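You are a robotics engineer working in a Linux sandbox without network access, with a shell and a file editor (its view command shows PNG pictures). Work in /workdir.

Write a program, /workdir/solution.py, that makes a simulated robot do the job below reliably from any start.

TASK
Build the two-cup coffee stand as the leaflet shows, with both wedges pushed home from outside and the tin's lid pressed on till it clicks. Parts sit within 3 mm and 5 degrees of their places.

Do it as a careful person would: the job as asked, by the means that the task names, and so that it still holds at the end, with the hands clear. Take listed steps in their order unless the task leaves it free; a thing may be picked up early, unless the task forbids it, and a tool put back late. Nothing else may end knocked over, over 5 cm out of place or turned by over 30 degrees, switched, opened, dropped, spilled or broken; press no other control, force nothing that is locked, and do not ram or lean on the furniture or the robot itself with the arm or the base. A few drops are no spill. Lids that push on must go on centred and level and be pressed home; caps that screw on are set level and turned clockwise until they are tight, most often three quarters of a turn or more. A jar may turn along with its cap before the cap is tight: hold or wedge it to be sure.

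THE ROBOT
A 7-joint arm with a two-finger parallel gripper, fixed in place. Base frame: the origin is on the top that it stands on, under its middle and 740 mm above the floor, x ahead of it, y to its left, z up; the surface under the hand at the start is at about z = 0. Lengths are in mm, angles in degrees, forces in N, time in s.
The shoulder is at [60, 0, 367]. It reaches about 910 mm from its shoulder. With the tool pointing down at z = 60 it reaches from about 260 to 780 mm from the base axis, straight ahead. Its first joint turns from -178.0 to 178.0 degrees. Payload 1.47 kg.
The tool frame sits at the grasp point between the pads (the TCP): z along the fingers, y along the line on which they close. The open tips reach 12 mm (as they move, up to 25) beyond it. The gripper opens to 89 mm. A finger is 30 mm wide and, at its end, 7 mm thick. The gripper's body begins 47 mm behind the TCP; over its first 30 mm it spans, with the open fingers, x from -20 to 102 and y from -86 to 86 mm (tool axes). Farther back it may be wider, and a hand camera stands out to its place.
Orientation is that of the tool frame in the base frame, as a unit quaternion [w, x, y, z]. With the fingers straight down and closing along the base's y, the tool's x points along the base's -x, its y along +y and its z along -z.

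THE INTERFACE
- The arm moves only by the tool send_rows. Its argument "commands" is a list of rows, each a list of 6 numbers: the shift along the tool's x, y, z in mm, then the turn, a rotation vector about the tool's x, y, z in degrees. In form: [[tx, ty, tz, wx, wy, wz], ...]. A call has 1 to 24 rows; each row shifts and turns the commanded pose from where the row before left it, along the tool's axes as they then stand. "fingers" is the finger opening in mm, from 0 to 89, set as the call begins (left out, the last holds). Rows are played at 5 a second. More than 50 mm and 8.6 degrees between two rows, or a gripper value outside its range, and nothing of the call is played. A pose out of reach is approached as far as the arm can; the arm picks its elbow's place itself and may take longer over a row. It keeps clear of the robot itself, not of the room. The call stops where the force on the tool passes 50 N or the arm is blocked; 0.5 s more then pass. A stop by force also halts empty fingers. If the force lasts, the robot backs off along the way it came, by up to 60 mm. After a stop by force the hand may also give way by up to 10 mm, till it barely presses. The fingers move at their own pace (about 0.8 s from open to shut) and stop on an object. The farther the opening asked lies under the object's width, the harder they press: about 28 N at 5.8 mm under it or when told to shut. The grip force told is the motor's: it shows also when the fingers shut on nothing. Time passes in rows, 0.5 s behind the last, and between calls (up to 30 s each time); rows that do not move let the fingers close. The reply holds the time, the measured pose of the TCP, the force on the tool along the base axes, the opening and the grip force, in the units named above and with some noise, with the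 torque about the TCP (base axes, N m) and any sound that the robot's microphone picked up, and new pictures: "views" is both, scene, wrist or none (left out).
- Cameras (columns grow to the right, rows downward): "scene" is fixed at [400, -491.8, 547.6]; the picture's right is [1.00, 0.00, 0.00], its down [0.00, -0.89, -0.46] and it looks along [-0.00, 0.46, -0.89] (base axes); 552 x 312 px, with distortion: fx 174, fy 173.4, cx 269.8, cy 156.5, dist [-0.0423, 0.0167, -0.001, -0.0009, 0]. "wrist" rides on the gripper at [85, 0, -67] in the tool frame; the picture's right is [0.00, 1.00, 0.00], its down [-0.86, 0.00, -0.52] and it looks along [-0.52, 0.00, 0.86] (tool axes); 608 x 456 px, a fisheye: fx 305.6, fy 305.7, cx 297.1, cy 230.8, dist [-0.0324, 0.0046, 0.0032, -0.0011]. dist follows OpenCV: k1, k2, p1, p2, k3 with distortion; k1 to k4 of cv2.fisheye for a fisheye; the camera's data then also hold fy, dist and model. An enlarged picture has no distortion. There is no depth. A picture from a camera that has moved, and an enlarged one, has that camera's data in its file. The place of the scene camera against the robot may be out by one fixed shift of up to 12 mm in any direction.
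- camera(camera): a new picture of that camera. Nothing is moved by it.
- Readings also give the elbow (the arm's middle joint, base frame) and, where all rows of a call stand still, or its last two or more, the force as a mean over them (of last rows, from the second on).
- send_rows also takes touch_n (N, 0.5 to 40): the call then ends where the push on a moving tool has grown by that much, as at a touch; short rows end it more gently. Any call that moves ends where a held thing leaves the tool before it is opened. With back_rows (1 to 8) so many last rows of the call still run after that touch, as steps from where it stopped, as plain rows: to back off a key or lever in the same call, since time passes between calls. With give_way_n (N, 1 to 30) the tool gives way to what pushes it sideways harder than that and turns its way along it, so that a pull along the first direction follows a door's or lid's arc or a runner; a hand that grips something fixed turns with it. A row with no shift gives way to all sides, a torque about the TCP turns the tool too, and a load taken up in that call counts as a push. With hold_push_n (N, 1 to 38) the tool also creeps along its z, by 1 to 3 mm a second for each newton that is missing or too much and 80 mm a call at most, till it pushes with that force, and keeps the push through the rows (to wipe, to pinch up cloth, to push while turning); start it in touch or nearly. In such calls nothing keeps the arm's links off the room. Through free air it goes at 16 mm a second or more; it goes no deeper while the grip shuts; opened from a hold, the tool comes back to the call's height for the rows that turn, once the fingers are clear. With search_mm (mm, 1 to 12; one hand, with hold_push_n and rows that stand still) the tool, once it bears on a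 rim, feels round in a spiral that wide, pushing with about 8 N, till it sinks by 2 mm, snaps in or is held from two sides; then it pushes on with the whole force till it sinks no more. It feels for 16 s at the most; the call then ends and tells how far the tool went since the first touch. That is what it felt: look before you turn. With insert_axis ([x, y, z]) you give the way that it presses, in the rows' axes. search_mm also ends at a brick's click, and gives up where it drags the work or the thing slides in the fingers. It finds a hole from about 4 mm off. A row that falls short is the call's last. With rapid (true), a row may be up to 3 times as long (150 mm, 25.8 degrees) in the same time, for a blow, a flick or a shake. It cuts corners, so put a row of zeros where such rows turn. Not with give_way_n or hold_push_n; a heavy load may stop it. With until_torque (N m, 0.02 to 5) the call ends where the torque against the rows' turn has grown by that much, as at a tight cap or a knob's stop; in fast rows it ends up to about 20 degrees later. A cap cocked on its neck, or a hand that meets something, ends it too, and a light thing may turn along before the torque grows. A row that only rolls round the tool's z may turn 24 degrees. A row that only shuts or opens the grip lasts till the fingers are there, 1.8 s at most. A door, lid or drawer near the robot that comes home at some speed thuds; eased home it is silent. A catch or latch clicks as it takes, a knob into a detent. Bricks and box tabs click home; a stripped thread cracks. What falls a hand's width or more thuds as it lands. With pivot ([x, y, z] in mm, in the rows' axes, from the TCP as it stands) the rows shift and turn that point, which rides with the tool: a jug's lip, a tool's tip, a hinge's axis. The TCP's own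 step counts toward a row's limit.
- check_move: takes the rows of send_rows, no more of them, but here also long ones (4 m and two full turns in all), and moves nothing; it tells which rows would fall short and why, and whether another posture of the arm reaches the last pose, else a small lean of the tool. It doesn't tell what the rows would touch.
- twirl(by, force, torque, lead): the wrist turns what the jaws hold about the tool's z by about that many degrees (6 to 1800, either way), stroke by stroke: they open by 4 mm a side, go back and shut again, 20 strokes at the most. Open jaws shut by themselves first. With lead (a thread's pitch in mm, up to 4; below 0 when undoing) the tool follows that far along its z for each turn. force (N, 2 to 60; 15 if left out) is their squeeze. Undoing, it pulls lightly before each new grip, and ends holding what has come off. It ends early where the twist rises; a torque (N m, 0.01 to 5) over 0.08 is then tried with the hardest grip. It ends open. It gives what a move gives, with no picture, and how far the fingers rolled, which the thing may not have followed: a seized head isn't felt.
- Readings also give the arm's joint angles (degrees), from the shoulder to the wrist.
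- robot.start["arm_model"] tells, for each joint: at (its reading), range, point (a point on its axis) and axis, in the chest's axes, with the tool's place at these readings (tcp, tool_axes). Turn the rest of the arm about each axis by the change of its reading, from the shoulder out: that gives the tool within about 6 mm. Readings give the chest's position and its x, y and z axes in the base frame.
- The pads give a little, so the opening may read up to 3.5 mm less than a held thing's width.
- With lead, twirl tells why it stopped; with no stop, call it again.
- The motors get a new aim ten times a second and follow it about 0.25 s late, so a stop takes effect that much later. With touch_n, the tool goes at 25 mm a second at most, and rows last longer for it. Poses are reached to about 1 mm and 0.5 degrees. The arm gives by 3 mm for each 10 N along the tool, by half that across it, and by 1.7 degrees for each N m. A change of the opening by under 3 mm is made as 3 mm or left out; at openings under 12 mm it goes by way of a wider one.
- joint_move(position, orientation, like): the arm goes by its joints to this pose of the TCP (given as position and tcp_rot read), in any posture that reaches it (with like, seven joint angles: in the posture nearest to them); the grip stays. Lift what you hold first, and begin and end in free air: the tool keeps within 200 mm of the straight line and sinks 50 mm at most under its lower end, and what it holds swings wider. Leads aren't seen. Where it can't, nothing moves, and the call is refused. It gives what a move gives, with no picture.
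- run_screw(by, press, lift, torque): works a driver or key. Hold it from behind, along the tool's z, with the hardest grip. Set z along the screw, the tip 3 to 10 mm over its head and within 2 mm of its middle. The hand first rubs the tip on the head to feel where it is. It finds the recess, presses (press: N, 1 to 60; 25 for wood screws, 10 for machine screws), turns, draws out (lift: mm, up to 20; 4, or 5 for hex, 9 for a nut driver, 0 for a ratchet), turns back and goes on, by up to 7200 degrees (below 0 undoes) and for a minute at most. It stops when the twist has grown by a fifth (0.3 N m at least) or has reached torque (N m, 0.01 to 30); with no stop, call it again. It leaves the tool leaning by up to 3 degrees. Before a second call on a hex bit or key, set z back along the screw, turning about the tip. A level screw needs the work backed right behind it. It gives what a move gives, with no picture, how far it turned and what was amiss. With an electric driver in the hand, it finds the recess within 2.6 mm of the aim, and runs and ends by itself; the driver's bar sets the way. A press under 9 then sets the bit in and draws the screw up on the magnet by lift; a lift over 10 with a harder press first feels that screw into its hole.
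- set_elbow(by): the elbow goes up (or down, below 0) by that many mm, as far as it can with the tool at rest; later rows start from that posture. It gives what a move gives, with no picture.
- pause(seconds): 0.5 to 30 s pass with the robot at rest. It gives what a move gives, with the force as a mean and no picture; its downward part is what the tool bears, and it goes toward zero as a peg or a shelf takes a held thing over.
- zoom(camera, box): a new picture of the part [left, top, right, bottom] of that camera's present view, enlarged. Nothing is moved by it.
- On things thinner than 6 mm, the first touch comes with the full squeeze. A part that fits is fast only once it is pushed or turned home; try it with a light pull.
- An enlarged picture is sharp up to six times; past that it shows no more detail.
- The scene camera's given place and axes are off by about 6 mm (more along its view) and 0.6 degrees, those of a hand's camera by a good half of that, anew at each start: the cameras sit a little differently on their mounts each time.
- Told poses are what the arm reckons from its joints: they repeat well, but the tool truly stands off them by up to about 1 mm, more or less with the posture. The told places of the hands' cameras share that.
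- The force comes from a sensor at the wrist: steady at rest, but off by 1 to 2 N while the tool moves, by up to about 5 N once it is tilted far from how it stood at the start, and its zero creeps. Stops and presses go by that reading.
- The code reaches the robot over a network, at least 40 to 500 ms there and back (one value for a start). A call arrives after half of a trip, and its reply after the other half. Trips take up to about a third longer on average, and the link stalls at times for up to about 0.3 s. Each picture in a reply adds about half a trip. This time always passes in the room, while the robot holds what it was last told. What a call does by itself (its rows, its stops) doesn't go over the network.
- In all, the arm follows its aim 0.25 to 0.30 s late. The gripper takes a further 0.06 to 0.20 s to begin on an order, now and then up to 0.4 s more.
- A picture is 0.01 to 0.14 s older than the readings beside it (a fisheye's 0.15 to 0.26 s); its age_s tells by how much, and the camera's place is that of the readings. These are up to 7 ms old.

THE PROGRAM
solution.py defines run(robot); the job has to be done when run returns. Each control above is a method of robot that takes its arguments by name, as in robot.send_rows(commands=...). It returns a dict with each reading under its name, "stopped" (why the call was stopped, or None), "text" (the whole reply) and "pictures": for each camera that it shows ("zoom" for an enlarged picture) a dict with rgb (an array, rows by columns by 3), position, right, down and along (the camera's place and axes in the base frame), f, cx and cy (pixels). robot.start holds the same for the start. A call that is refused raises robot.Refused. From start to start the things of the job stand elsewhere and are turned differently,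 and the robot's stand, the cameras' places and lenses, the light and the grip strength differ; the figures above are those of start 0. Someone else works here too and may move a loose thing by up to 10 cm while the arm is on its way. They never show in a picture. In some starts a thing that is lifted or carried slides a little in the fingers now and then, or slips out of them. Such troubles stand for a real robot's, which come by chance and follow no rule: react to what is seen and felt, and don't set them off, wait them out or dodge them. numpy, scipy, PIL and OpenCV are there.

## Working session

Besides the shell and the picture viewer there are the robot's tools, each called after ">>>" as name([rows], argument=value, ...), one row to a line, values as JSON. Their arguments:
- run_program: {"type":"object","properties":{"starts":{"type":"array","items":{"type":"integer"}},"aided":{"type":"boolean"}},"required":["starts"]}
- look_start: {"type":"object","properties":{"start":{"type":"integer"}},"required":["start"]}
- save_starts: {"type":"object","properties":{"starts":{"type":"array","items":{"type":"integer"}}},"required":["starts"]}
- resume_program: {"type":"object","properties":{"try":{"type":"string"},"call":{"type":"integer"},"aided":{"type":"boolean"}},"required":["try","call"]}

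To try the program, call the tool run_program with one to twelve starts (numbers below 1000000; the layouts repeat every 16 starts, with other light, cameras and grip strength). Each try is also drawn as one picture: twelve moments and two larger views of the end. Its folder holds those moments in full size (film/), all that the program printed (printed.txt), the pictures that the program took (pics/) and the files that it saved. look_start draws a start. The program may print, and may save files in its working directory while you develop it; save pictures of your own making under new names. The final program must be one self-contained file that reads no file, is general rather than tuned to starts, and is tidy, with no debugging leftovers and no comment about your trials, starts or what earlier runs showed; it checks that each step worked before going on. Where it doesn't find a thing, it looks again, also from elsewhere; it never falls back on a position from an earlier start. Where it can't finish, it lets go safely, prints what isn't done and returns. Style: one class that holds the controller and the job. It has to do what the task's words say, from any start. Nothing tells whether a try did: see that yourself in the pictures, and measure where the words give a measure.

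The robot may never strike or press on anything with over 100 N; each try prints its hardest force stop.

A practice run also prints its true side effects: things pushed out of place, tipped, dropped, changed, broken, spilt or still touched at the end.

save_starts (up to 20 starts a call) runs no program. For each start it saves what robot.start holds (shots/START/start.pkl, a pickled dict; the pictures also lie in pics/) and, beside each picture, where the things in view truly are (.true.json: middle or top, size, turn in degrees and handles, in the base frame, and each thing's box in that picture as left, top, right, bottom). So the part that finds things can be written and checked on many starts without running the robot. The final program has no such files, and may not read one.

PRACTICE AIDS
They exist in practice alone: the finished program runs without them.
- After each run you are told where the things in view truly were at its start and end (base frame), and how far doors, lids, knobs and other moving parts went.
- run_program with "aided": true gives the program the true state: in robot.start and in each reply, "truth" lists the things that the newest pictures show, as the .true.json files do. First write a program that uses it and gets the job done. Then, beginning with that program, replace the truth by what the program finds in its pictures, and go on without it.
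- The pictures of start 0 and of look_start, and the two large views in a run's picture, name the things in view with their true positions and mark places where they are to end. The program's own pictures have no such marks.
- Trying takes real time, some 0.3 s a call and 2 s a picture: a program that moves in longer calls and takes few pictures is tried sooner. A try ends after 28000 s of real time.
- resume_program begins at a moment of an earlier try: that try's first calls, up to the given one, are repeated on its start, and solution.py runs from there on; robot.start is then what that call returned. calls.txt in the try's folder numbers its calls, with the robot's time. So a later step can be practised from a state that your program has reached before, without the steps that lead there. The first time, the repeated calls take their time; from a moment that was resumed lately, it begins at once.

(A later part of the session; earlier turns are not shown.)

```bash
cd /workdir && cat src/c_class.py
```

```text
class CoffeeStand:
    """The controller and the job."""

    def __init__(self, robot):
        self.robot = robot
        model = robot.start["arm_model"]
        chest = np.array(robot.start["chest position"], float)
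        self.arm = Record(axes=unit(np.array(model["axis"], float)), points=np.array(model["point"]) + chest,
                          at=np.array(model["at"]), limits=np.array(model["range"]), tool=pose(*(model["tcp"] + chest)))
        self.arm.tool[:3, :3] = Rotation.from_matrix(np.array(model["tool_axes"]).T).as_matrix()
        self.sounds = []
        self.note(robot.start)
        self.aim = self.tool
        self.fisheye = robot.start["pictures"]["wrist"]
        self.mount = inv(self.tool) @ camera_pose(self.fisheye)
        self.calibrated = False
        self.camera_error = np.zeros(6)
        self.surroundings = [self.thing("robot", pose())]
        self.things = []
        self.base = None
        self.clutter = 260
        self.held = None

    @staticmethod
    def thing(kind, T):
        """A thing at the pose T. Its place is told from the base; its seat is where it was put in, so many times."""
        return Record(kind=kind, shape=SHAPES[kind], T=T, place=None, seat=None, tries=0)

    # ------------------------------------------------------------ the arm's reach

    def forward(self, joints):
        """The tool's pose at these joint angles, and a point on each joint's axis and its direction."""
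        T, points, axes = np.eye(4), [], []
        turns = Rotation.from_rotvec(self.arm.axes * (joints - self.arm.at)[:, None], degrees=True).as_matrix()
        for axis, point, turn in zip(self.arm.axes, self.arm.points, turns):
            points.append(apply(T, point))
            axes.append(T[:3, :3] @ axis)
            link = np.eye(4)
            link[:3, :3], link[:3, 3] = turn, point - turn @ point
            T = T @ link
        return T @ self.arm.tool, np.array(points), np.array(axes)

    def posture(self, T):
        """Joint angles for a pose, with the elbow up and room left at every joint; None where there are none."""
        low, high = self.arm.limits.T
        wrist = apply(T, [0, 0, -247]) - SHOULDER
        bearing = np.degrees(np.arctan2(wrist[1], wrist[0]))
        joints = np.array([bearing, 0, 0, 125, 0, 45, wrap(bearing + 90 - yaw_of(T @ pose(yaw=90)) + 180)])
        joints = np.clip(joints, low + 10, high - 10)
        for _ in range(40):
            tool, points, axes = self.forward(joints)
            error = np.r_[T[:3, 3] - tool[:3, 3], 3.5 * untwist(T @ inv(tool))[3:]]
            jacobian = np.radians(np.vstack([np.cross(axes, tool[:3, 3] - points).T, 200 * axes.T]))
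            wish = np.array([*joints[:2], 0, *joints[3:6], np.clip(joints[6], low[6] + 25, high[6] - 25)])
            weight = np.where(wish != joints, 0.01, 0)
            step = np.linalg.solve(jacobian.T @ jacobian + np.diag(weight + 0.004),
                                   jacobian.T @ error + weight * (wish - joints))
            joints = np.clip(joints + step * min(1, 20 / np.abs(step).max()), low, high)
            if np.abs(step).max() < 0.2:
                break
        roomy = (np.minimum(joints - low, high - joints) > [10, 10, 10, 6, 60, 10, 12]).all()
        unfolded = norm((points[5] - SHOULDER)[:2]) > 145 and joints[3] > 44
        return joints if roomy and unfolded and norm(error) < 2 else None

    def within_reach(self, T):
        """The pose, moved to or from the shoulder as far as the arm needs."""
        outward = unit((T[:3, 3] - SHOULDER) * [1, 1, 0])
        if norm((T[:3, 3] - SHOULDER)[:2]) > 450:
            outward = -outward
        for way in range(0, 200, 15):
            if self.posture(shifted(T, way * outward)) is not None:
                return shifted(T, way * outward)
        return None

    def room(self, shape, T, others, enough=25):
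        """The least gap between a shape and the other things."""
        for other in self.surroundings + others:
            enough = gap(shape, T, other.shape, other.T, enough)
        return enough

    def others(self, part):
        return [thing for thing in self.things if thing is not part]

    # ------------------------------------------------------------ moves

    def note(self, reply):
        w, x, y, z = reply["tcp_rot"]
        self.tool = pose(*reply["position"])
        self.tool[:3, :3] = Rotation.from_quat([x, y, z, w]).as_matrix()
        self.width = reply["gripper_width"]
        self.force = np.array(reply["force"], float)
        self.reply = reply
        self.sounds.append(reply.get("heard"))

    def send(self, rows, **options):
        self.note(self.robot.send_rows(commands=rows, **options))
        self.carry_along()

    def carry_along(self):
        """Keeps the held part's pose up to date, and notices when it has left the fingers."""
        if self.held:
            self.held.part.T = self.tool @ self.held.T
            if self.width < self.held.width - max(2.5, 0.3 * self.held.width):
                part = self.held.part
                part.T, self.held, self.aim = self.held.origin, None, self.tool
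                raise RuntimeError(f"the {part.kind} slipped out of the fingers")

    def move(self, goal, touch=None, pace=40):
        """Moves straight to the goal, with touch only till the push has grown by so much. True if it got there."""
        start, rows = self.aim, rows_along(self.aim, goal, pace) + [[0.0] * 6]
        for first in range(0, len(rows), 24):
            self.send(rows[first:first + 24], **({"touch_n": touch} if touch else {}))
            if self.reply["stopped"] or norm(self.tool[:3, 3] - goal[:3, 3]) > 6 and first + 24 >= len(rows):
                way = goal[:3, 3] - start[:3, 3]
                self.aim = between(start, goal, np.clip((self.tool - start)[:3, 3] @ way / (way @ way + 1e-9), 0, 1))
                if norm((self.aim - self.tool)[:3, 3]) > 3:
                    self.aim = self.tool
                return False
        self.aim = goal
        return True

    def go(self, goal, touch=None, pace=40):
        """A move through what should be free air."""
        start = self.aim
        if goal is None:
            raise RuntimeError("a pose is out of reach")
        if not self.move(goal, touch, pace):
            reason = self.reply["stopped"] or "out of reach"
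            self.move(between(self.aim, start, min(1, 15 / (norm((start - self.aim)[:3, 3]) + 1e-9))))
            raise RuntimeError(f"a move ended early: {reason}")

    def feasible(self, rows):
        return "fall short" not in self.robot.check_move(commands=rows)["text"]

    def fingers(self, opening):
        self.send([[0.0] * 6] * 2, fingers=float(np.clip(opening, 0, 89)))

    def hang(self, T):
        """How far the hand and what it holds reach below the TCP."""
        points = hand_shape(20).corners
        if self.held:
            points = np.vstack([points, apply(self.held.T, self.held.part.shape.corners)])
        return T[2, 3] - apply(T, points)[:, 2].min()

    def travel(self, goal):
        """Goes to a pose in free air, over everything that stands near the way."""
        if goal is None:
            raise RuntimeError("a pose is out of reach")
        start, way, height = self.aim[:2, 3], (goal - self.aim)[:2, 3], self.clutter
        for thing in self.others(self.held and self.held.part):
            middle = apply(thing.T, thing.shape.middle)[:2]
            nearest = start + way * np.clip((middle - start) @ way / (way @ way + 1e-9), 0, 1)
            if norm(middle - nearest) < 170 + thing.shape.radius:
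                height = max(height, highest(thing.shape, thing.T))
        height += 35 + max(self.hang(self.aim), self.hang(goal))
        up, over = (self.within_reach(raised(T, max(0, height - T[2, 3]))) for T in (self.aim, goal))
        if up is not None and up[2, 3] > self.aim[2, 3] + 1:
            self.go(up)
        self.swing(over)
        if norm(over - goal) > 0.01:
            self.go(goal)

    def swing(self, goal, tries=2):
        """Goes by the joints; where the arm finds no way, in two halves."""
        joints = None if goal is None else self.posture(goal)
        if joints is None:
            raise RuntimeError("a pose is out of reach")
        x, y, z, w = Rotation.from_matrix(goal[:3, :3]).as_quat()
        try:
            self.note(self.robot.joint_move(position=goal[:3, 3].tolist(), orientation=[w, x, y, z], like=joints.tolist()))
        except self.robot.Refused as refusal:
            if norm((goal - self.aim)[:3, 3]) < 250 and self.feasible(rows_along(self.aim, goal, 150)):
                self.go(goal, pace=30)
                return
            if not tries:
                raise RuntimeError(f"the arm finds no way: {refusal}") from None
            half = self.forward((joints + self.reply["joint angles"]) / 2)[0]
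            half = self.within_reach(raised(half, max(0, min(goal[2, 3], self.aim[2, 3]) - half[2, 3])))
            if half is not None:
                self.swing(half, tries - 1)
            self.swing(goal, tries - 1)
            return
        self.aim = self.tool if self.reply["stopped"] else goal
        self.carry_along()
        if self.reply["stopped"]:
            raise RuntimeError(f"a move ended early: {self.reply['stopped']}")

    # ------------------------------------------------------------ looking

    def snap(self, centre=None, radius=None):
        """A picture of the wrist camera: the whole, or enlarged to show so much round a point."""
        if centre is None:
            picture = self.robot.camera(camera="wrist")["pictures"]["wrist"]
        else:
            camera = self.tool @ self.mount @ twist(self.camera_error)
            height, width = self.fisheye["rgb"].shape[:2]
            half = np.clip(self.fisheye["f"] * np.arctan(radius / norm(centre - camera[:3, 3])), 30, 200)
            u, v = np.clip(project(self.fisheye, camera, centre), half, [width - 1 - half, height - 1 - half])
            corners = [int(u - half), int(v - half), int(u + half), int(v + half)]
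            picture = self.robot.zoom(camera="wrist", box=corners)["pictures"]["zoom"]
        told = camera_pose(picture)
        return Record(lens=picture, rgb=picture["rgb"], log=np.log(picture["rgb"].astype(np.float32) + 25), told=told,
                      camera=told @ twist(self.camera_error), width=self.width,
                      tool=told @ inv(self.mount) if self.calibrated else self.tool)

    def close_up(self, part, margin=8):
        return self.snap(apply(part.T, part.shape.middle), part.shape.radius + margin)

    def viewpoint(self, point, yaw, lean, distance):
        """The tool's pose that shows a point from so far, a little over the picture's middle."""
        T = pointing_down(yaw, lean)
        sight = (T @ self.mount)[:3, :3] @ [0, -0.17, 0.985]
        return shifted(T, point - distance * sight - apply(T, self.mount[:3, 3]))

    def lookout(self, point, side=0):
        """The tool's pose that has the camera high over a point, with side more to one side; None if out of reach."""
        offset = point - SHOULDER
        bearing, reach = np.degrees(np.arctan2(offset[1], offset[0])), norm(offset[:2])
        lean = np.interp(reach, [150, 450, 800], [10, -15, -40]) if not side else np.interp(reach, [500, 800], [0, -20])
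        goal = self.viewpoint(point, bearing + 180 + side, lean, 330)
        for height in (260, 300, 340):
            T = self.within_reach(raised(goal, max(0, height + self.hang(goal) - goal[2, 3])))
            if T is not None and self.room(hand_shape(89), T, [], 15) >= 15:
                return T
        return None

    def views_of(self, point, radius):
        """Enlarged pictures of what lies round a point, from two sides that show it."""
        def screened(goal):
            eye = apply(goal, self.mount[:3, 3])
            return any(hidden(apply(inv(thing.T), [point + 20 * unit(eye - point)]), apply(inv(thing.T), eye), planes, 0)[0]
                       for thing in self.surroundings + self.things for planes in thing.shape.planes)

        views, goals = [], [self.lookout(point, side) for side in (40, -40, 100, -100, 0, 150, -150)]
        for goal in sorted((goal for goal in goals if goal is not None), key=screened)[:2]:
            self.travel(goal)
            views.append(self.snap(point, radius))
        return views

    def blockers(self, part, view):
        hand = hand_shape(round(view.width + (2 if self.held else 0)), False)
        return [(hand, view.tool, 1.5)] + [(other.shape, other.T, 0.7) for other in self.others(part)]

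    def fit(self, part, T, views, frame, spread, doubts=(1.5, 1, 0.7, 0.5, 0.35, 0.3), finger_views=()):
        """Moves a pose till the part's edges lie on those of the views; gives it and how well they then match.

        The pose changes in the axes of frame, in each of its six ways by about spread at most.
        With views of the open fingers, the camera's place on the hand is fitted too.
        """
        start, change, error, calibrate = T, np.zeros(6), self.camera_error.copy(), bool(finger_views)
        stiffness = 1 / np.maximum(np.r_[spread, np.array([8, 8, 8, 1, 1, 1]) * calibrate], 1e-4) ** 2
        for turn, doubt in enumerate(doubts):
            if turn % 3 == 0:
                outlines = [(view, 1, *outline(part.shape, T, view, self.blockers(part, view))) for view in views]
                outlines += [(view, 0, *outline(FINGERTIPS, view.tool, view, [])) for view in finger_views]
            slopes, offsets, strengths, weights = [], [], [], []
            for view, moves, points, across, along in outlines:
                if len(points) < 25:
                    continue
                at = T if moves else view.tool
                points, across, along = apply(at, points), across @ at[:3, :3].T, along @ at[:3, :3].T
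                offset, strength = edge_offsets(view, points, across, along, doubt)
                slopes.append(np.hstack([moves * levers(points, across, frame), -levers(points, across, view.camera)]))
                offsets.append(offset)
                strengths.append(strength)
                weights.append(np.full(len(points), (400 if moves else 1200) / len(points)))
            if not slopes:
                return start, 0.0
            slopes, (offsets, strengths, weights) = np.vstack(slopes), map(np.concatenate, (offsets, strengths, weights))
            weights *= strengths / (strengths + 0.1) * np.exp(-0.5 * (offsets / doubt) ** 2)
            step = np.zeros(12)
            for _ in range(4):
                trust = weights / (1 + ((offsets - slopes @ step) / (0.5 * doubt)) ** 2)
                step = np.linalg.solve(slopes.T @ (slopes * trust[:, None]) + np.diag(stiffness),
                                       slopes.T @ (trust * offsets) - stiffness * np.r_[change, error * calibrate])
            change += step[:6]
            T = frame @ twist(change) @ inv(frame) @ start
            if calibrate:
                self.camera_error = error = error + step[6:]
                for view in [*views, *finger_views]:
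                    view.camera = view.told @ twist(error)
        matched = np.clip(strengths / 0.045 - 1, 0, 1) * (np.abs(offsets - slopes @ step) < 0.4)
        return T, evenly(slopes[:, [0, 1, 5]]) @ matched

    def search(self, part, views, seeds, frame, reach, step=1, colour=None):
        """The poses of a part that lies like one of the seeds, but shifted in frame's xy plane; the likeliest first."""
        steps, middle, found = np.arange(-reach, reach + 0.1, step), apply(seeds[0], part.shape.middle), []
        shifts = grid(steps, steps, 0)[:, :2]
        sights = [(view, self.blockers(part, view) if step < 2 else [],
                   *edge_maps(view, norm(middle - view.camera[:3, 3]) / view.lens["f"] / step, colour)) for view in views]
        for T in seeds:
            scores = np.mean([edge_scores(part.shape, T, *sight, frame, shifts) for sight in sights], axis=0)
            scores -= 0.03 * norm(shifts, axis=1) / reach
            for rank in range(2):
                best = scores.argmax()
                found.append((scores[best] - 0.03 * rank, shifted(T, frame[:3, :2] @ shifts[best])))
                scores[norm(shifts - shifts[best], axis=1) < 2.5 * step] = -1
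        return [T for _, T in sorted(found, key=lambda pair: -pair[0])]

    def measure(self, part, view, reach=0, turns=(0,), spread=(3, 3, 0, 0, 0, 3), frame=None, least=0.42):
        """Updates a part's pose from a view, searching so far round it. False if its edges are not there."""
        frame = pose(*apply(part.T, part.shape.middle)) if frame is None else frame
        seeds = [turned(part.T, frame, turn) for turn in turns]
        starts = self.search(part, [view], seeds, frame, reach)[:3 + len(seeds)] if reach else []
        fits = [self.fit(part, T, [view], frame, spread) for T in [part.T] + starts]
        T, score = max(fits, key=lambda fit: fit[1] + 0.02 * (fit is fits[0]))
        self.last_fit = Record(T=T, share=score)
        if score < least:
            return False
        part.T = T
        return True

    def calibrate(self):
        """Finds how the camera truly sits on the hand, from views of the fingers and of the base all round."""
        base, views, finger_views = self.base, [], []
        offset = base.T[:3, 3] - SHOULDER
        bearing = np.degrees(np.arctan2(offset[1], offset[0]))
        for side, lean, distance in ((-125, -20, 330), (-50, 0, 350), (15, 20, 380), (115, -15, 340)):
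            goal = self.within_reach(self.viewpoint(base.T[:3, 3], bearing + 180 + side, lean, distance))
            if goal is None:
                continue
            self.travel(goal)
            self.fingers(89)
            views += [self.snap(apply(base.T, [0, y, 0]), 112) for y in (-80, 80)]
            finger_views.append(self.snap())
        self.mount = twist(np.mean([untwist(inv(view.tool) @ view.told) for view in finger_views]
                                   + [untwist(self.mount)], axis=0))
        for view in finger_views:
            view.tool = view.told @ inv(self.mount)
        best = Record(share=0, T=base.T, error=np.zeros(6))
        for start in (pose(), pose(), pose(4, 4), pose(-4, -4), pose(4, -4), pose(-4, 4)):
            T, share = self.fit(base, best.T @ start, views, best.T, (20, 20, 0.2, 0, 0, 5),
                                (5, 5, 4, 3, 3, 2, 2, 1.5, 1, 1, 0.7, 0.5, 0.4, 0.3, 0.3), finger_views)
            if share > best.share + 0.01:
                best = Record(share=share, T=pose(*T[:2, 3], BASE_TOP, yaw_of(T)), error=self.camera_error)
            if best.share > 0.7 and start[0, 3]:
                break
        self.last_fit = best
        self.calibrated = best.share > 0.45
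        base.T, self.camera_error = best.T, best.error * self.calibrated
        return self.calibrated

    # ------------------------------------------------------------ finding

    def scan(self, points, side=0):
        """Whole pictures from over these points of the table."""
        views = []
        self.fingers(89)
        for point in points:
            goal = self.lookout(np.r_[point, 0], side)
            if goal is not None:
                self.travel(goal)
                views.append(self.snap())
                views[-1].colours = colour_maps(views[-1].rgb)
        return views

    def confirm(self, part):
        """Looks from above whether a part is about where it is thought to be, and measures it."""
        if not self.calibrated:
            return self.calibrate()
        goal = self.lookout(apply(part.T, part.shape.middle))
        if goal is None:
            return False
        self.travel(goal)
        turns = np.array(TURNS.get(part.kind, (0, 1.5, -1.5)))
        turns = np.r_[turns, turns + 180] if part.kind == "wedge" else turns
        return self.measure(part, self.close_up(part, 22), reach=12, turns=turns, least=0.25 if part.kind in RACKS else 0.42)

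    def discover(self, kind, views):
        """Finds a standing thing by its colours, in the views or else in new ones, and makes sure of it by its edges."""
        part = self.thing(kind, pose())
        self.base = self.base or part
        for side in (None, 0, 60, -60):
            views = views if side is None else self.scan(SCAN, side)
            for view in views:
                view.camera = view.told @ twist(self.camera_error)
            for part.T in likely_poses(kind, views, self.things):
                if self.confirm(part):
                    return part
        raise RuntimeError(f"the {kind} is nowhere to be seen")

    def survey(self):
        """Finds the base, the two racks with what they hold, and the loose parts."""
        views = self.scan(SCAN)
        self.things.append(self.discover("base", views))
        for name, held in RACKS.items():
            rack = self.discover(name, views)
            self.things += [self.thing(kind, rack.T @ place) for kind, place in held]
        self.surroundings.append(self.thing("leaflet and wall", self.things[1].T))
        self.clutter = 120
        for kind in LOOSE:
            self.things.append(self.discover(kind, views))
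        self.map_table()

    def map_table(self):
        """Notes where there is known to be table: among all the things, and among the small loose ones."""
        self.table, self.field = (
            np.insert(ConvexHull(np.vstack([ring(40, 0, *thing.T[:2, 3], 8)[:, :2] for thing in things])).equations, 2, 0, 1)
            for things in (self.things, [thing for thing in self.things if thing.kind in LOOSE[1:]]))

    def judge(self, part, start, views, tilt):
        """Fits a pose, free to tilt by about so much, to the views; gives how well it shows in each, and the pose."""
        frame, scores = pose(*apply(start, part.shape.middle)), []
        T = self.fit(part, start, views, frame, (3, 3, 0.7 * tilt, tilt, tilt, 4), (2, 2, 1.5, 1.5, 1, 1, 0.7, 0.5, 0.35))[0]
        for view in views:
            shown, whole = (len(outline(part.shape, T, view, blockers)[0]) for blockers in (self.blockers(part, view), []))
            score = self.fit(part, T, [view], frame, (0.7, 0.7, 0, 0, 0, 0), (0.7, 0.5, 0.35, 0.3))[1]
            scores.append(score * min(1, 0.4 + shown / (whole + 1)) * (lowest(part.shape, T) > -5))
        return (min(scores) + np.mean(scores)) / 2, T

    def any_attitude(self, part, views, point, reach):
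        """The likeliest poses of a part that lies or leans anyhow near a point, by a search from coarse to fine."""
        def varied(T):
            middle = pose(*apply(T, shape.middle))
            T = middle @ twist(step * np.r_[0, 0, 1.2, [80 / shape.radius] * 3] * chance.normal(size=6)) @ inv(middle) @ T
            if step > 2 and chance.random() < 0.4:
                T = T @ pose(yaw=chance.uniform(0, 360))
            return raised(T, max(0, -2 - lowest(shape, T)))

        shape, chance = part.shape, np.random.default_rng(0)
        seeds = [grounded(shape, twist(np.r_[0, 0, 0, turn])) for turn in Rotation.random(4000, chance).as_rotvec(degrees=True)]
        seeds = sorted(seeds, key=lambda T: apply(T, shape.centre)[2] * chance.uniform(0.3, 1))[:1500]
        seeds = [shifted(T, point + [0, 0, chance.uniform(0, 20)]) for T in seeds]
        for step, keep in ((5, 60), (4, 40), (3, 25), (2, 12), (1.5, 10)):
            best = []
            for T in self.search(part, views, seeds, pose(), reach, step, COLOURS[part.kind]):
                if len(best) < keep and all(np.abs(apply(T - other, shape.corners)).max() > 2 * step for other in best):
                    best.append(T)
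            seeds, reach = best + [varied(T) for T in best for _ in range(18)], 2 * step
        return best

    def make_out(self, part, point, seeds, reach, anyhow=False):
        """Measures a part that lies near a point like one of the seeds, or else anyhow. False if it is not there."""
        views, fits = self.views_of(point, part.shape.radius + reach + 25 * anyhow + 5), [(0.5, None)]
        if len(views) == 2:
            fits += [self.judge(part, T, views, 1) for T in self.search(part, views, seeds, pose(), reach)[:10]]
            if anyhow and max(score for score, _ in fits) < 0.72:
                starts = self.any_attitude(part, views, np.r_[point[:2], lowest(part.shape, seeds[0])], reach + 20)
                fits += [(score - 0.04, T) for score, T in (self.judge(part, T, views, 4) for T in starts)]
        best, found = max(fits, key=lambda fit: fit[0])
        self.last_fit = Record(T=found, share=best, views=views, fits=fits)
        part.T = part.T if found is None else found
        return found is not None

    def find_again(self, part, near, stood=True):
        """Finds a part that has fallen or been moved near a point: where it stood, in its seat, or lying anyhow."""
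        for T in [part.T] * stood + ([] if part.place is None else [self.base.T @ part.place]):
            middle = apply(T, part.shape.middle)
            if norm((middle - near)[:2]) < 60 + part.shape.radius / 2 and self.make_out(part, middle, [T], 8):
                return
        yaws = np.linspace(0, 360, int(1.5 * part.shape.radius), endpoint=False)
        for points, side in ([near[:2]], 0), ([near[:2]], 70), ([near[:2]], -70), (SCAN, 0), (SCAN, 60), (SCAN, -60):
            found = patches(part.kind, self.scan(points, side), self.others(part))
            for point, height in sorted(found, key=lambda patch: norm((patch[0] - near)[:2]))[:4]:
                seeds = [pose(*point, yaw) @ rest for rest in rests(part.kind)
                         for yaw in (yaws[:1] if part.kind in ROUND and abs(rest[2, 2]) > 0.99 else yaws)]
                if self.make_out(part, point + [0, 0, height], seeds, 22, anyhow=True):
                    return
        raise RuntimeError(f"the {part.kind} is nowhere to be seen")
```

```bash
cd /workdir && sed -n 1,260p src/d_job.py
```

```text
    # ------------------------------------------------------------ planning

    def hover(self, T):
        """The pose from which the hand comes down to T."""
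        return self.within_reach(T @ pose(z=-85))

    def grip_room(self, grip, T, others, opening=None):
        """The room that the hand has at the tool pose T and on its way there; below 0 where it cannot get there."""
        opened, shut = hand_shape(opening or grip.opening), hand_shape(grip.width)
        if lowest(shut, T) < 1 or apply(T, opened.pieces[-3])[:, 2].min() < 8:
            return -1
        room = self.room(opened, T, others)
        if room < 0 or self.posture(T) is None or self.posture(T @ pose(z=-25)) is None:
            return -1
        hover = self.hover(T)
        if hover is None:
            return -1
        for shape, at in [(shut, T), (opened, T @ pose(z=-25))] + [(opened, raised(hover, by)) for by in (0, 70, 140)]:
            if room > 0:
                room = self.room(shape, at, others, room)
        return room

    def strain(self, T):
        """A cost for a wrist that is wound far round."""
        joints = self.posture(T)
        return np.inf if joints is None else max(0, abs(joints[6]) - 60) / 25

    def spin_for(self, part, grip):
        """The turn about its own axis that a part is best put in with, or None if the hand has no room there."""
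        options, seat, fit = [], self.base.T @ part.place, FITS[part.kind]
        for spin in SPINS.get(part.kind, (0,)):
            T = raised(seat, grip.drop) @ pose(yaw=spin) @ grip.T
            over = raised(T, fit.depth + 45)
            if part.kind == "wedge":
                T, over = shifted(T, -14 * seat[:3, 0]), shifted(over, -46 * seat[:3, 0])
            room = self.grip_room(grip, T, self.others(part), grip.width + 6)
            if room > 0.3 and self.posture(over) is not None:
                if not spin and part.kind not in ROUND:
                    return 0
                options.append((self.strain(T) - min(room, 12), spin))
        return min(options)[1] if options else None

    def choose_grip(self, part, refused):
        """The best grip for a part where it lies now; its spin is None if the part has to be set down again."""
        best, least = None, np.inf
        for grip in grips_for(part.kind, part.T):
            if grip.cost >= least:
                break
            if grip.number in refused or not fits_round(part.kind, grip):
                continue
            room = self.grip_room(grip, part.T @ grip.T, self.others(part))
            if room < 1:
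                continue
            cost, grip.spin = grip.cost + 2 * max(0, 10 - room) + self.strain(part.T @ grip.T), None
            if cost < least and grip.final and part.place is not None:
                grip.spin = self.spin_for(part, grip)
                cost += 30 if grip.spin is None else 25 * (grip.spin != 0 and part.kind in FRONTED)
            if cost < least and grip.spin is None:
                cost += way_down(part.shape, part.T, grip)[1]
            if cost < least:
                best, least = grip, cost
        if best is None:
            raise RuntimeError(f"the hand has no room to take the {part.kind}")
        return best

    def final_grips(self, part, T):
        """The grips that take a part which lies like T straight to its place."""
        return [grip for grip in grips_for(part.kind, T)
                if grip.final and (not grip.lean or tilt_of(T) > 45) and fits_round(part.kind, grip)
                and (part.place is None or part.kind in ROUND or self.spin_for(part, grip) is not None)]

    def with_stand(self, part):
        """The other things, and those that the finished stand will add."""
        return self.others(part) + [self.thing(kind, self.base.T @ place) for kind, place in STEPS]

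    @staticmethod
    def spots(area, near, inner=230):
        """Points of an area of the table that are within easy reach, the nearest to a point first."""
        spots = grid(range(-300, 700, 20), range(-800, 800, 20), 0)
        reach = norm((spots - SHOULDER)[:, :2], axis=1)
        spots = spots[(depth_outside(spots, area) < 0) & (reach > inner) & (reach < 620), :2]
        return spots[np.argsort(norm(spots - near[:2], axis=1))]

    def free_spot(self, part, grip, origin):
        """A pose on the table, near the origin, where a part can be put with this grip and taken again with a better."""
        others, crowd, dragged = self.others(part), self.with_stand(part), self.dragged(part, grip)
        attitude = way_down(part.shape, origin, grip)[0]
        finals = self.final_grips(part, grounded(part.shape, attitude))
        spots = self.spots(self.table, origin[:3, 3]) if dragged else self.spots(self.field, origin[:3, 3], 400)
        turns = (0, 10, -10, 20, -20) if dragged else sorted(range(-150, 181, 30), key=abs)
        for wanted in (8, 3) if dragged else (45, 25, 12):
            for spot in spots:
                for turn in turns:
                    T = pose(*spot, 0, turn) @ attitude
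                    if self.room(part.shape, T, crowd, wanted) < wanted:
                        if part.shape.radius > 60:
                            continue
                        break
                    if dragged and min(self.room(part.shape, between(origin, T, share), others) for share in (.3, .6)) < 2:
                        continue
                    if self.grip_room(grip, T @ grip.T, others) > min(wanted, 10) - 2 and (not finals or any(
                            self.grip_room(final, T @ final.T, crowd) > min(wanted, 20) - 2 for final in finals)):
                        return T
        raise RuntimeError(f"there is no free spot for the {part.kind}")

    # ------------------------------------------------------------ taking

    def pick(self, part):
        """Takes a part and lifts it clear."""
        refused, just_found = set(), False
        for _ in range(8):
            grip, planned = self.choose_grip(part, refused), part.T
            self.fingers(grip.opening)
            self.travel(self.hover(part.T @ grip.T))
            if not (self.measure(part, self.close_up(part, 14), reach=8, turns=TURNS.get(part.kind, (0,))) or just_found):
                self.find_again(part, apply(part.T, part.shape.middle))
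                just_found = apart(part.shape, part.T, planned) < 4
                continue
            if apart(part.shape, part.T, planned) > 6:
                continue
            hover, T = self.aim, part.T @ grip.T
            if not self.feasible(rows_along(hover, T @ pose(z=-25), 20) + rows_along(T @ pose(z=-25), T, 13)):
                refused.add(grip.number)
                continue
            there = self.move(T @ pose(z=-25), touch=4) and self.move(T, touch=4)
            if there and self.grasp(part, grip, just_found):
                if not self.dragged(part, grip):
                    self.lift(part)
                return
            self.fingers(grip.opening)
            self.move(T @ pose(z=min(-25, (inv(T) @ self.aim)[2, 3])))
            self.move(hover)
            self.look_round(part)
            just_found = apart(part.shape, part.T, planned) < 4
            if just_found and not there:
                refused.add(grip.number)
        raise RuntimeError(f"the {part.kind} could not be taken")

    @staticmethod
    def dragged(part, grip):
        """A board that cannot be lifted to its place from where it lies is dragged, with the fingers loose in its holes."""
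        return part.kind == "board" and grip.spin is None

    def look_round(self, part):
        """Measures a part and its loose neighbours anew."""
        near = apply(part.T, part.shape.middle)
        self.find_again(part, near)
        for other in self.others(part):
            middle = apply(other.T, other.shape.middle)
            if other.kind in LOOSE and other.seat is None and norm(middle - near) < 160 and not self.confirm(other):
                self.find_again(other, middle)

    def grasp(self, part, grip, just_found):
        """Shuts the fingers on the part if it is still between them."""
        planned = part.T
        seen = self.measure(part, self.close_up(part), spread=(1, 1, 0, 0, 0, 1), least=0.33)
        if not (seen or just_found) or apart(part.shape, part.T, planned) > 2.5:
            return False
        self.fingers(grip.width + 1.5 if self.dragged(part, grip) else 0)
        if not grip.width - 5.5 < self.width < grip.width + 2.5:
            return False
        in_hand = inv(self.tool) @ part.T
        in_hand[1, 3] -= (in_hand @ grip.T)[1, 3]
        in_hand = in_hand @ grip.aligned
        self.held, part.seat = Record(part=part, T=in_hand, width=self.width, grip=grip, origin=part.T), None
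        return True

    def lift(self, part):
        """Draws the held part out of where it stands, and backs away along the fingers."""
        in_slot = lowest(part.shape, part.T) > 2
        self.go(raised(self.aim, FITS[part.kind].depth + 10) if in_slot else self.aim @ pose(z=-25), touch=20, pace=8)
        self.go(self.within_reach(self.aim @ pose(z=-60)), pace=25)

    def measure_held(self):
        """Measures how the part sits in the fingers, where it may have slid or swung; gives how well it showed."""
        part, grip = self.held.part, self.held.grip
        view = self.close_up(part, 20)
        expected, pads = view.tool @ self.held.T, view.tool @ pose(z=tip_reach(grip.width) - 8, roll=90)
        part.T, best = self.fit(part, expected, [view], pads, (0.5, 0.5, 0.3, 0.2, 0.3, 0.3))
        first = best
        if best < 0.85:
            seeds = [turned(expected, pads, turn) for turn in (1.5, -1.5, *range(-21, 22, 3)) if turn]
            seeds += [expected @ pose(yaw=turn) for turn in range(-16, 17, 4) if turn and part.kind == "cup"]
            for start in self.search(part, [view], [expected], pads, 25) + self.search(part, [view], seeds, pads, 16)[:12]:
                T, score = self.fit(part, start, [view], pads, (1, 1, 0.3, 0.2, 0.3, 0.7))
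                change = T @ inv(expected)
                slide = apply(change, pads[:3, 3]) - pads[:3, 3]
                score -= 0.04 + 0.008 * (norm([*slide[:2], max(0, slide[2])]) + norm(untwist(change)[3:]))
                if score > max(best, 0.35):
                    part.T, best = T, score
        self.last_fit = Record(T=part.T, share=best, first=first, view=view, expected=expected, pads=pads)
        self.held.T = inv(view.tool) @ part.T
        return best

    def over_bare_table(self, goal):
        """The tool's pose, moved sideways till the camera has nothing but the table behind the held part."""
        part, others = self.held.part, self.others(self.held.part)
        eye, middle = apply(goal, self.mount[:3, 3]), apply(goal @ self.held.T, part.shape.middle)
        behind = eye + (middle - eye) * eye[2] / max(eye[2] - middle[2], 1)
        for wanted in (60, 40, 25):
            for spot in self.spots(self.table, behind):
                T = shifted(goal, np.r_[spot, 0] - behind * [1, 1, 0])
                if (self.room(SHAPES["dish"], pose(*spot), others, wanted) >= wanted and self.posture(T) is not None
                        and self.room(hand_shape(40), T, others) > 20 < self.room(part.shape, T @ self.held.T, others)):
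                    return T
        return goal

    def release(self):
        """Lets go, at first so little that the part comes to rest between the pads, and takes the hand back."""
        grip, self.held = self.held.grip, None
        self.send([[0.0] * 6] * 6, fingers=min(89, self.width + 3.1))
        self.fingers(grip.width + 7)
        self.go(self.aim @ pose(z=-25), pace=12)
        self.fingers(grip.opening)
        self.go(self.within_reach(self.aim @ pose(z=-55)))

    def fetch(self, part):
        """Sets the held part down at a free spot, more upright if it had fallen over."""
        origin = self.held.origin
        spot = self.free_spot(part, self.held.grip, origin)
        if self.dragged(part, self.held.grip):
            self.move(spot @ inv(self.held.T), touch=12)
            self.release()
            return
        self.travel(self.hover(spot @ inv(self.held.T)))
        self.measure_held()
        self.go(spot @ inv(self.held.T) @ pose(z=-25), touch=4)
        self.set_down(spot)
        if tilt_of(origin) > 10:
            self.find_again(part, apply(part.T, part.shape.middle), stood=False)

    def set_down(self, T):
        """Lowers the held part till it stands at about this pose, and lets go."""
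        part, goal = self.held.part, T @ inv(self.held.T)
        if self.move(raised(goal, 5), touch=4):
            self.move(raised(goal, -3), touch=3, pace=1.5)
        part.T = shifted(T, (part.T - T)[:3, 3] * [1, 1, 0])
        self.release()

    # ------------------------------------------------------------ putting in

    def holder(self, kind, place):
        """The thing on the stand that takes a kind at a place."""
        parts = [thing for thing in self.things if thing.kind == HOLDERS.get(kind) and thing.place is not None]
        return min(parts, key=lambda part: norm((part.place - place)[:3, 3]), default=self.base)

    def seat_of(self, part):
        """Where a part has to go, measured on what it goes into."""
        nominal, holder, was = self.base.T @ part.place, self.holder(part.kind, part.place), self.base.T
        if part.kind in ("rail", "board"):
            return nominal
        view = self.snap(nominal[:3, 3], 85 if holder is self.base else 60)
        if not self.measure(holder, view, spread=(1, 1, 0, 0, 0, 0.1), frame=nominal, least=0.4):
            self.measure(holder, view, reach=8, turns=(0, 1, -1, 2, -2), frame=nominal, least=0.5)
        if holder is self.base:
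            self.follow_base(was)
            return self.base.T @ part.place
        seat = holder.T @ inv(holder.place) @ part.place
        if holder.kind in ROUND:
```

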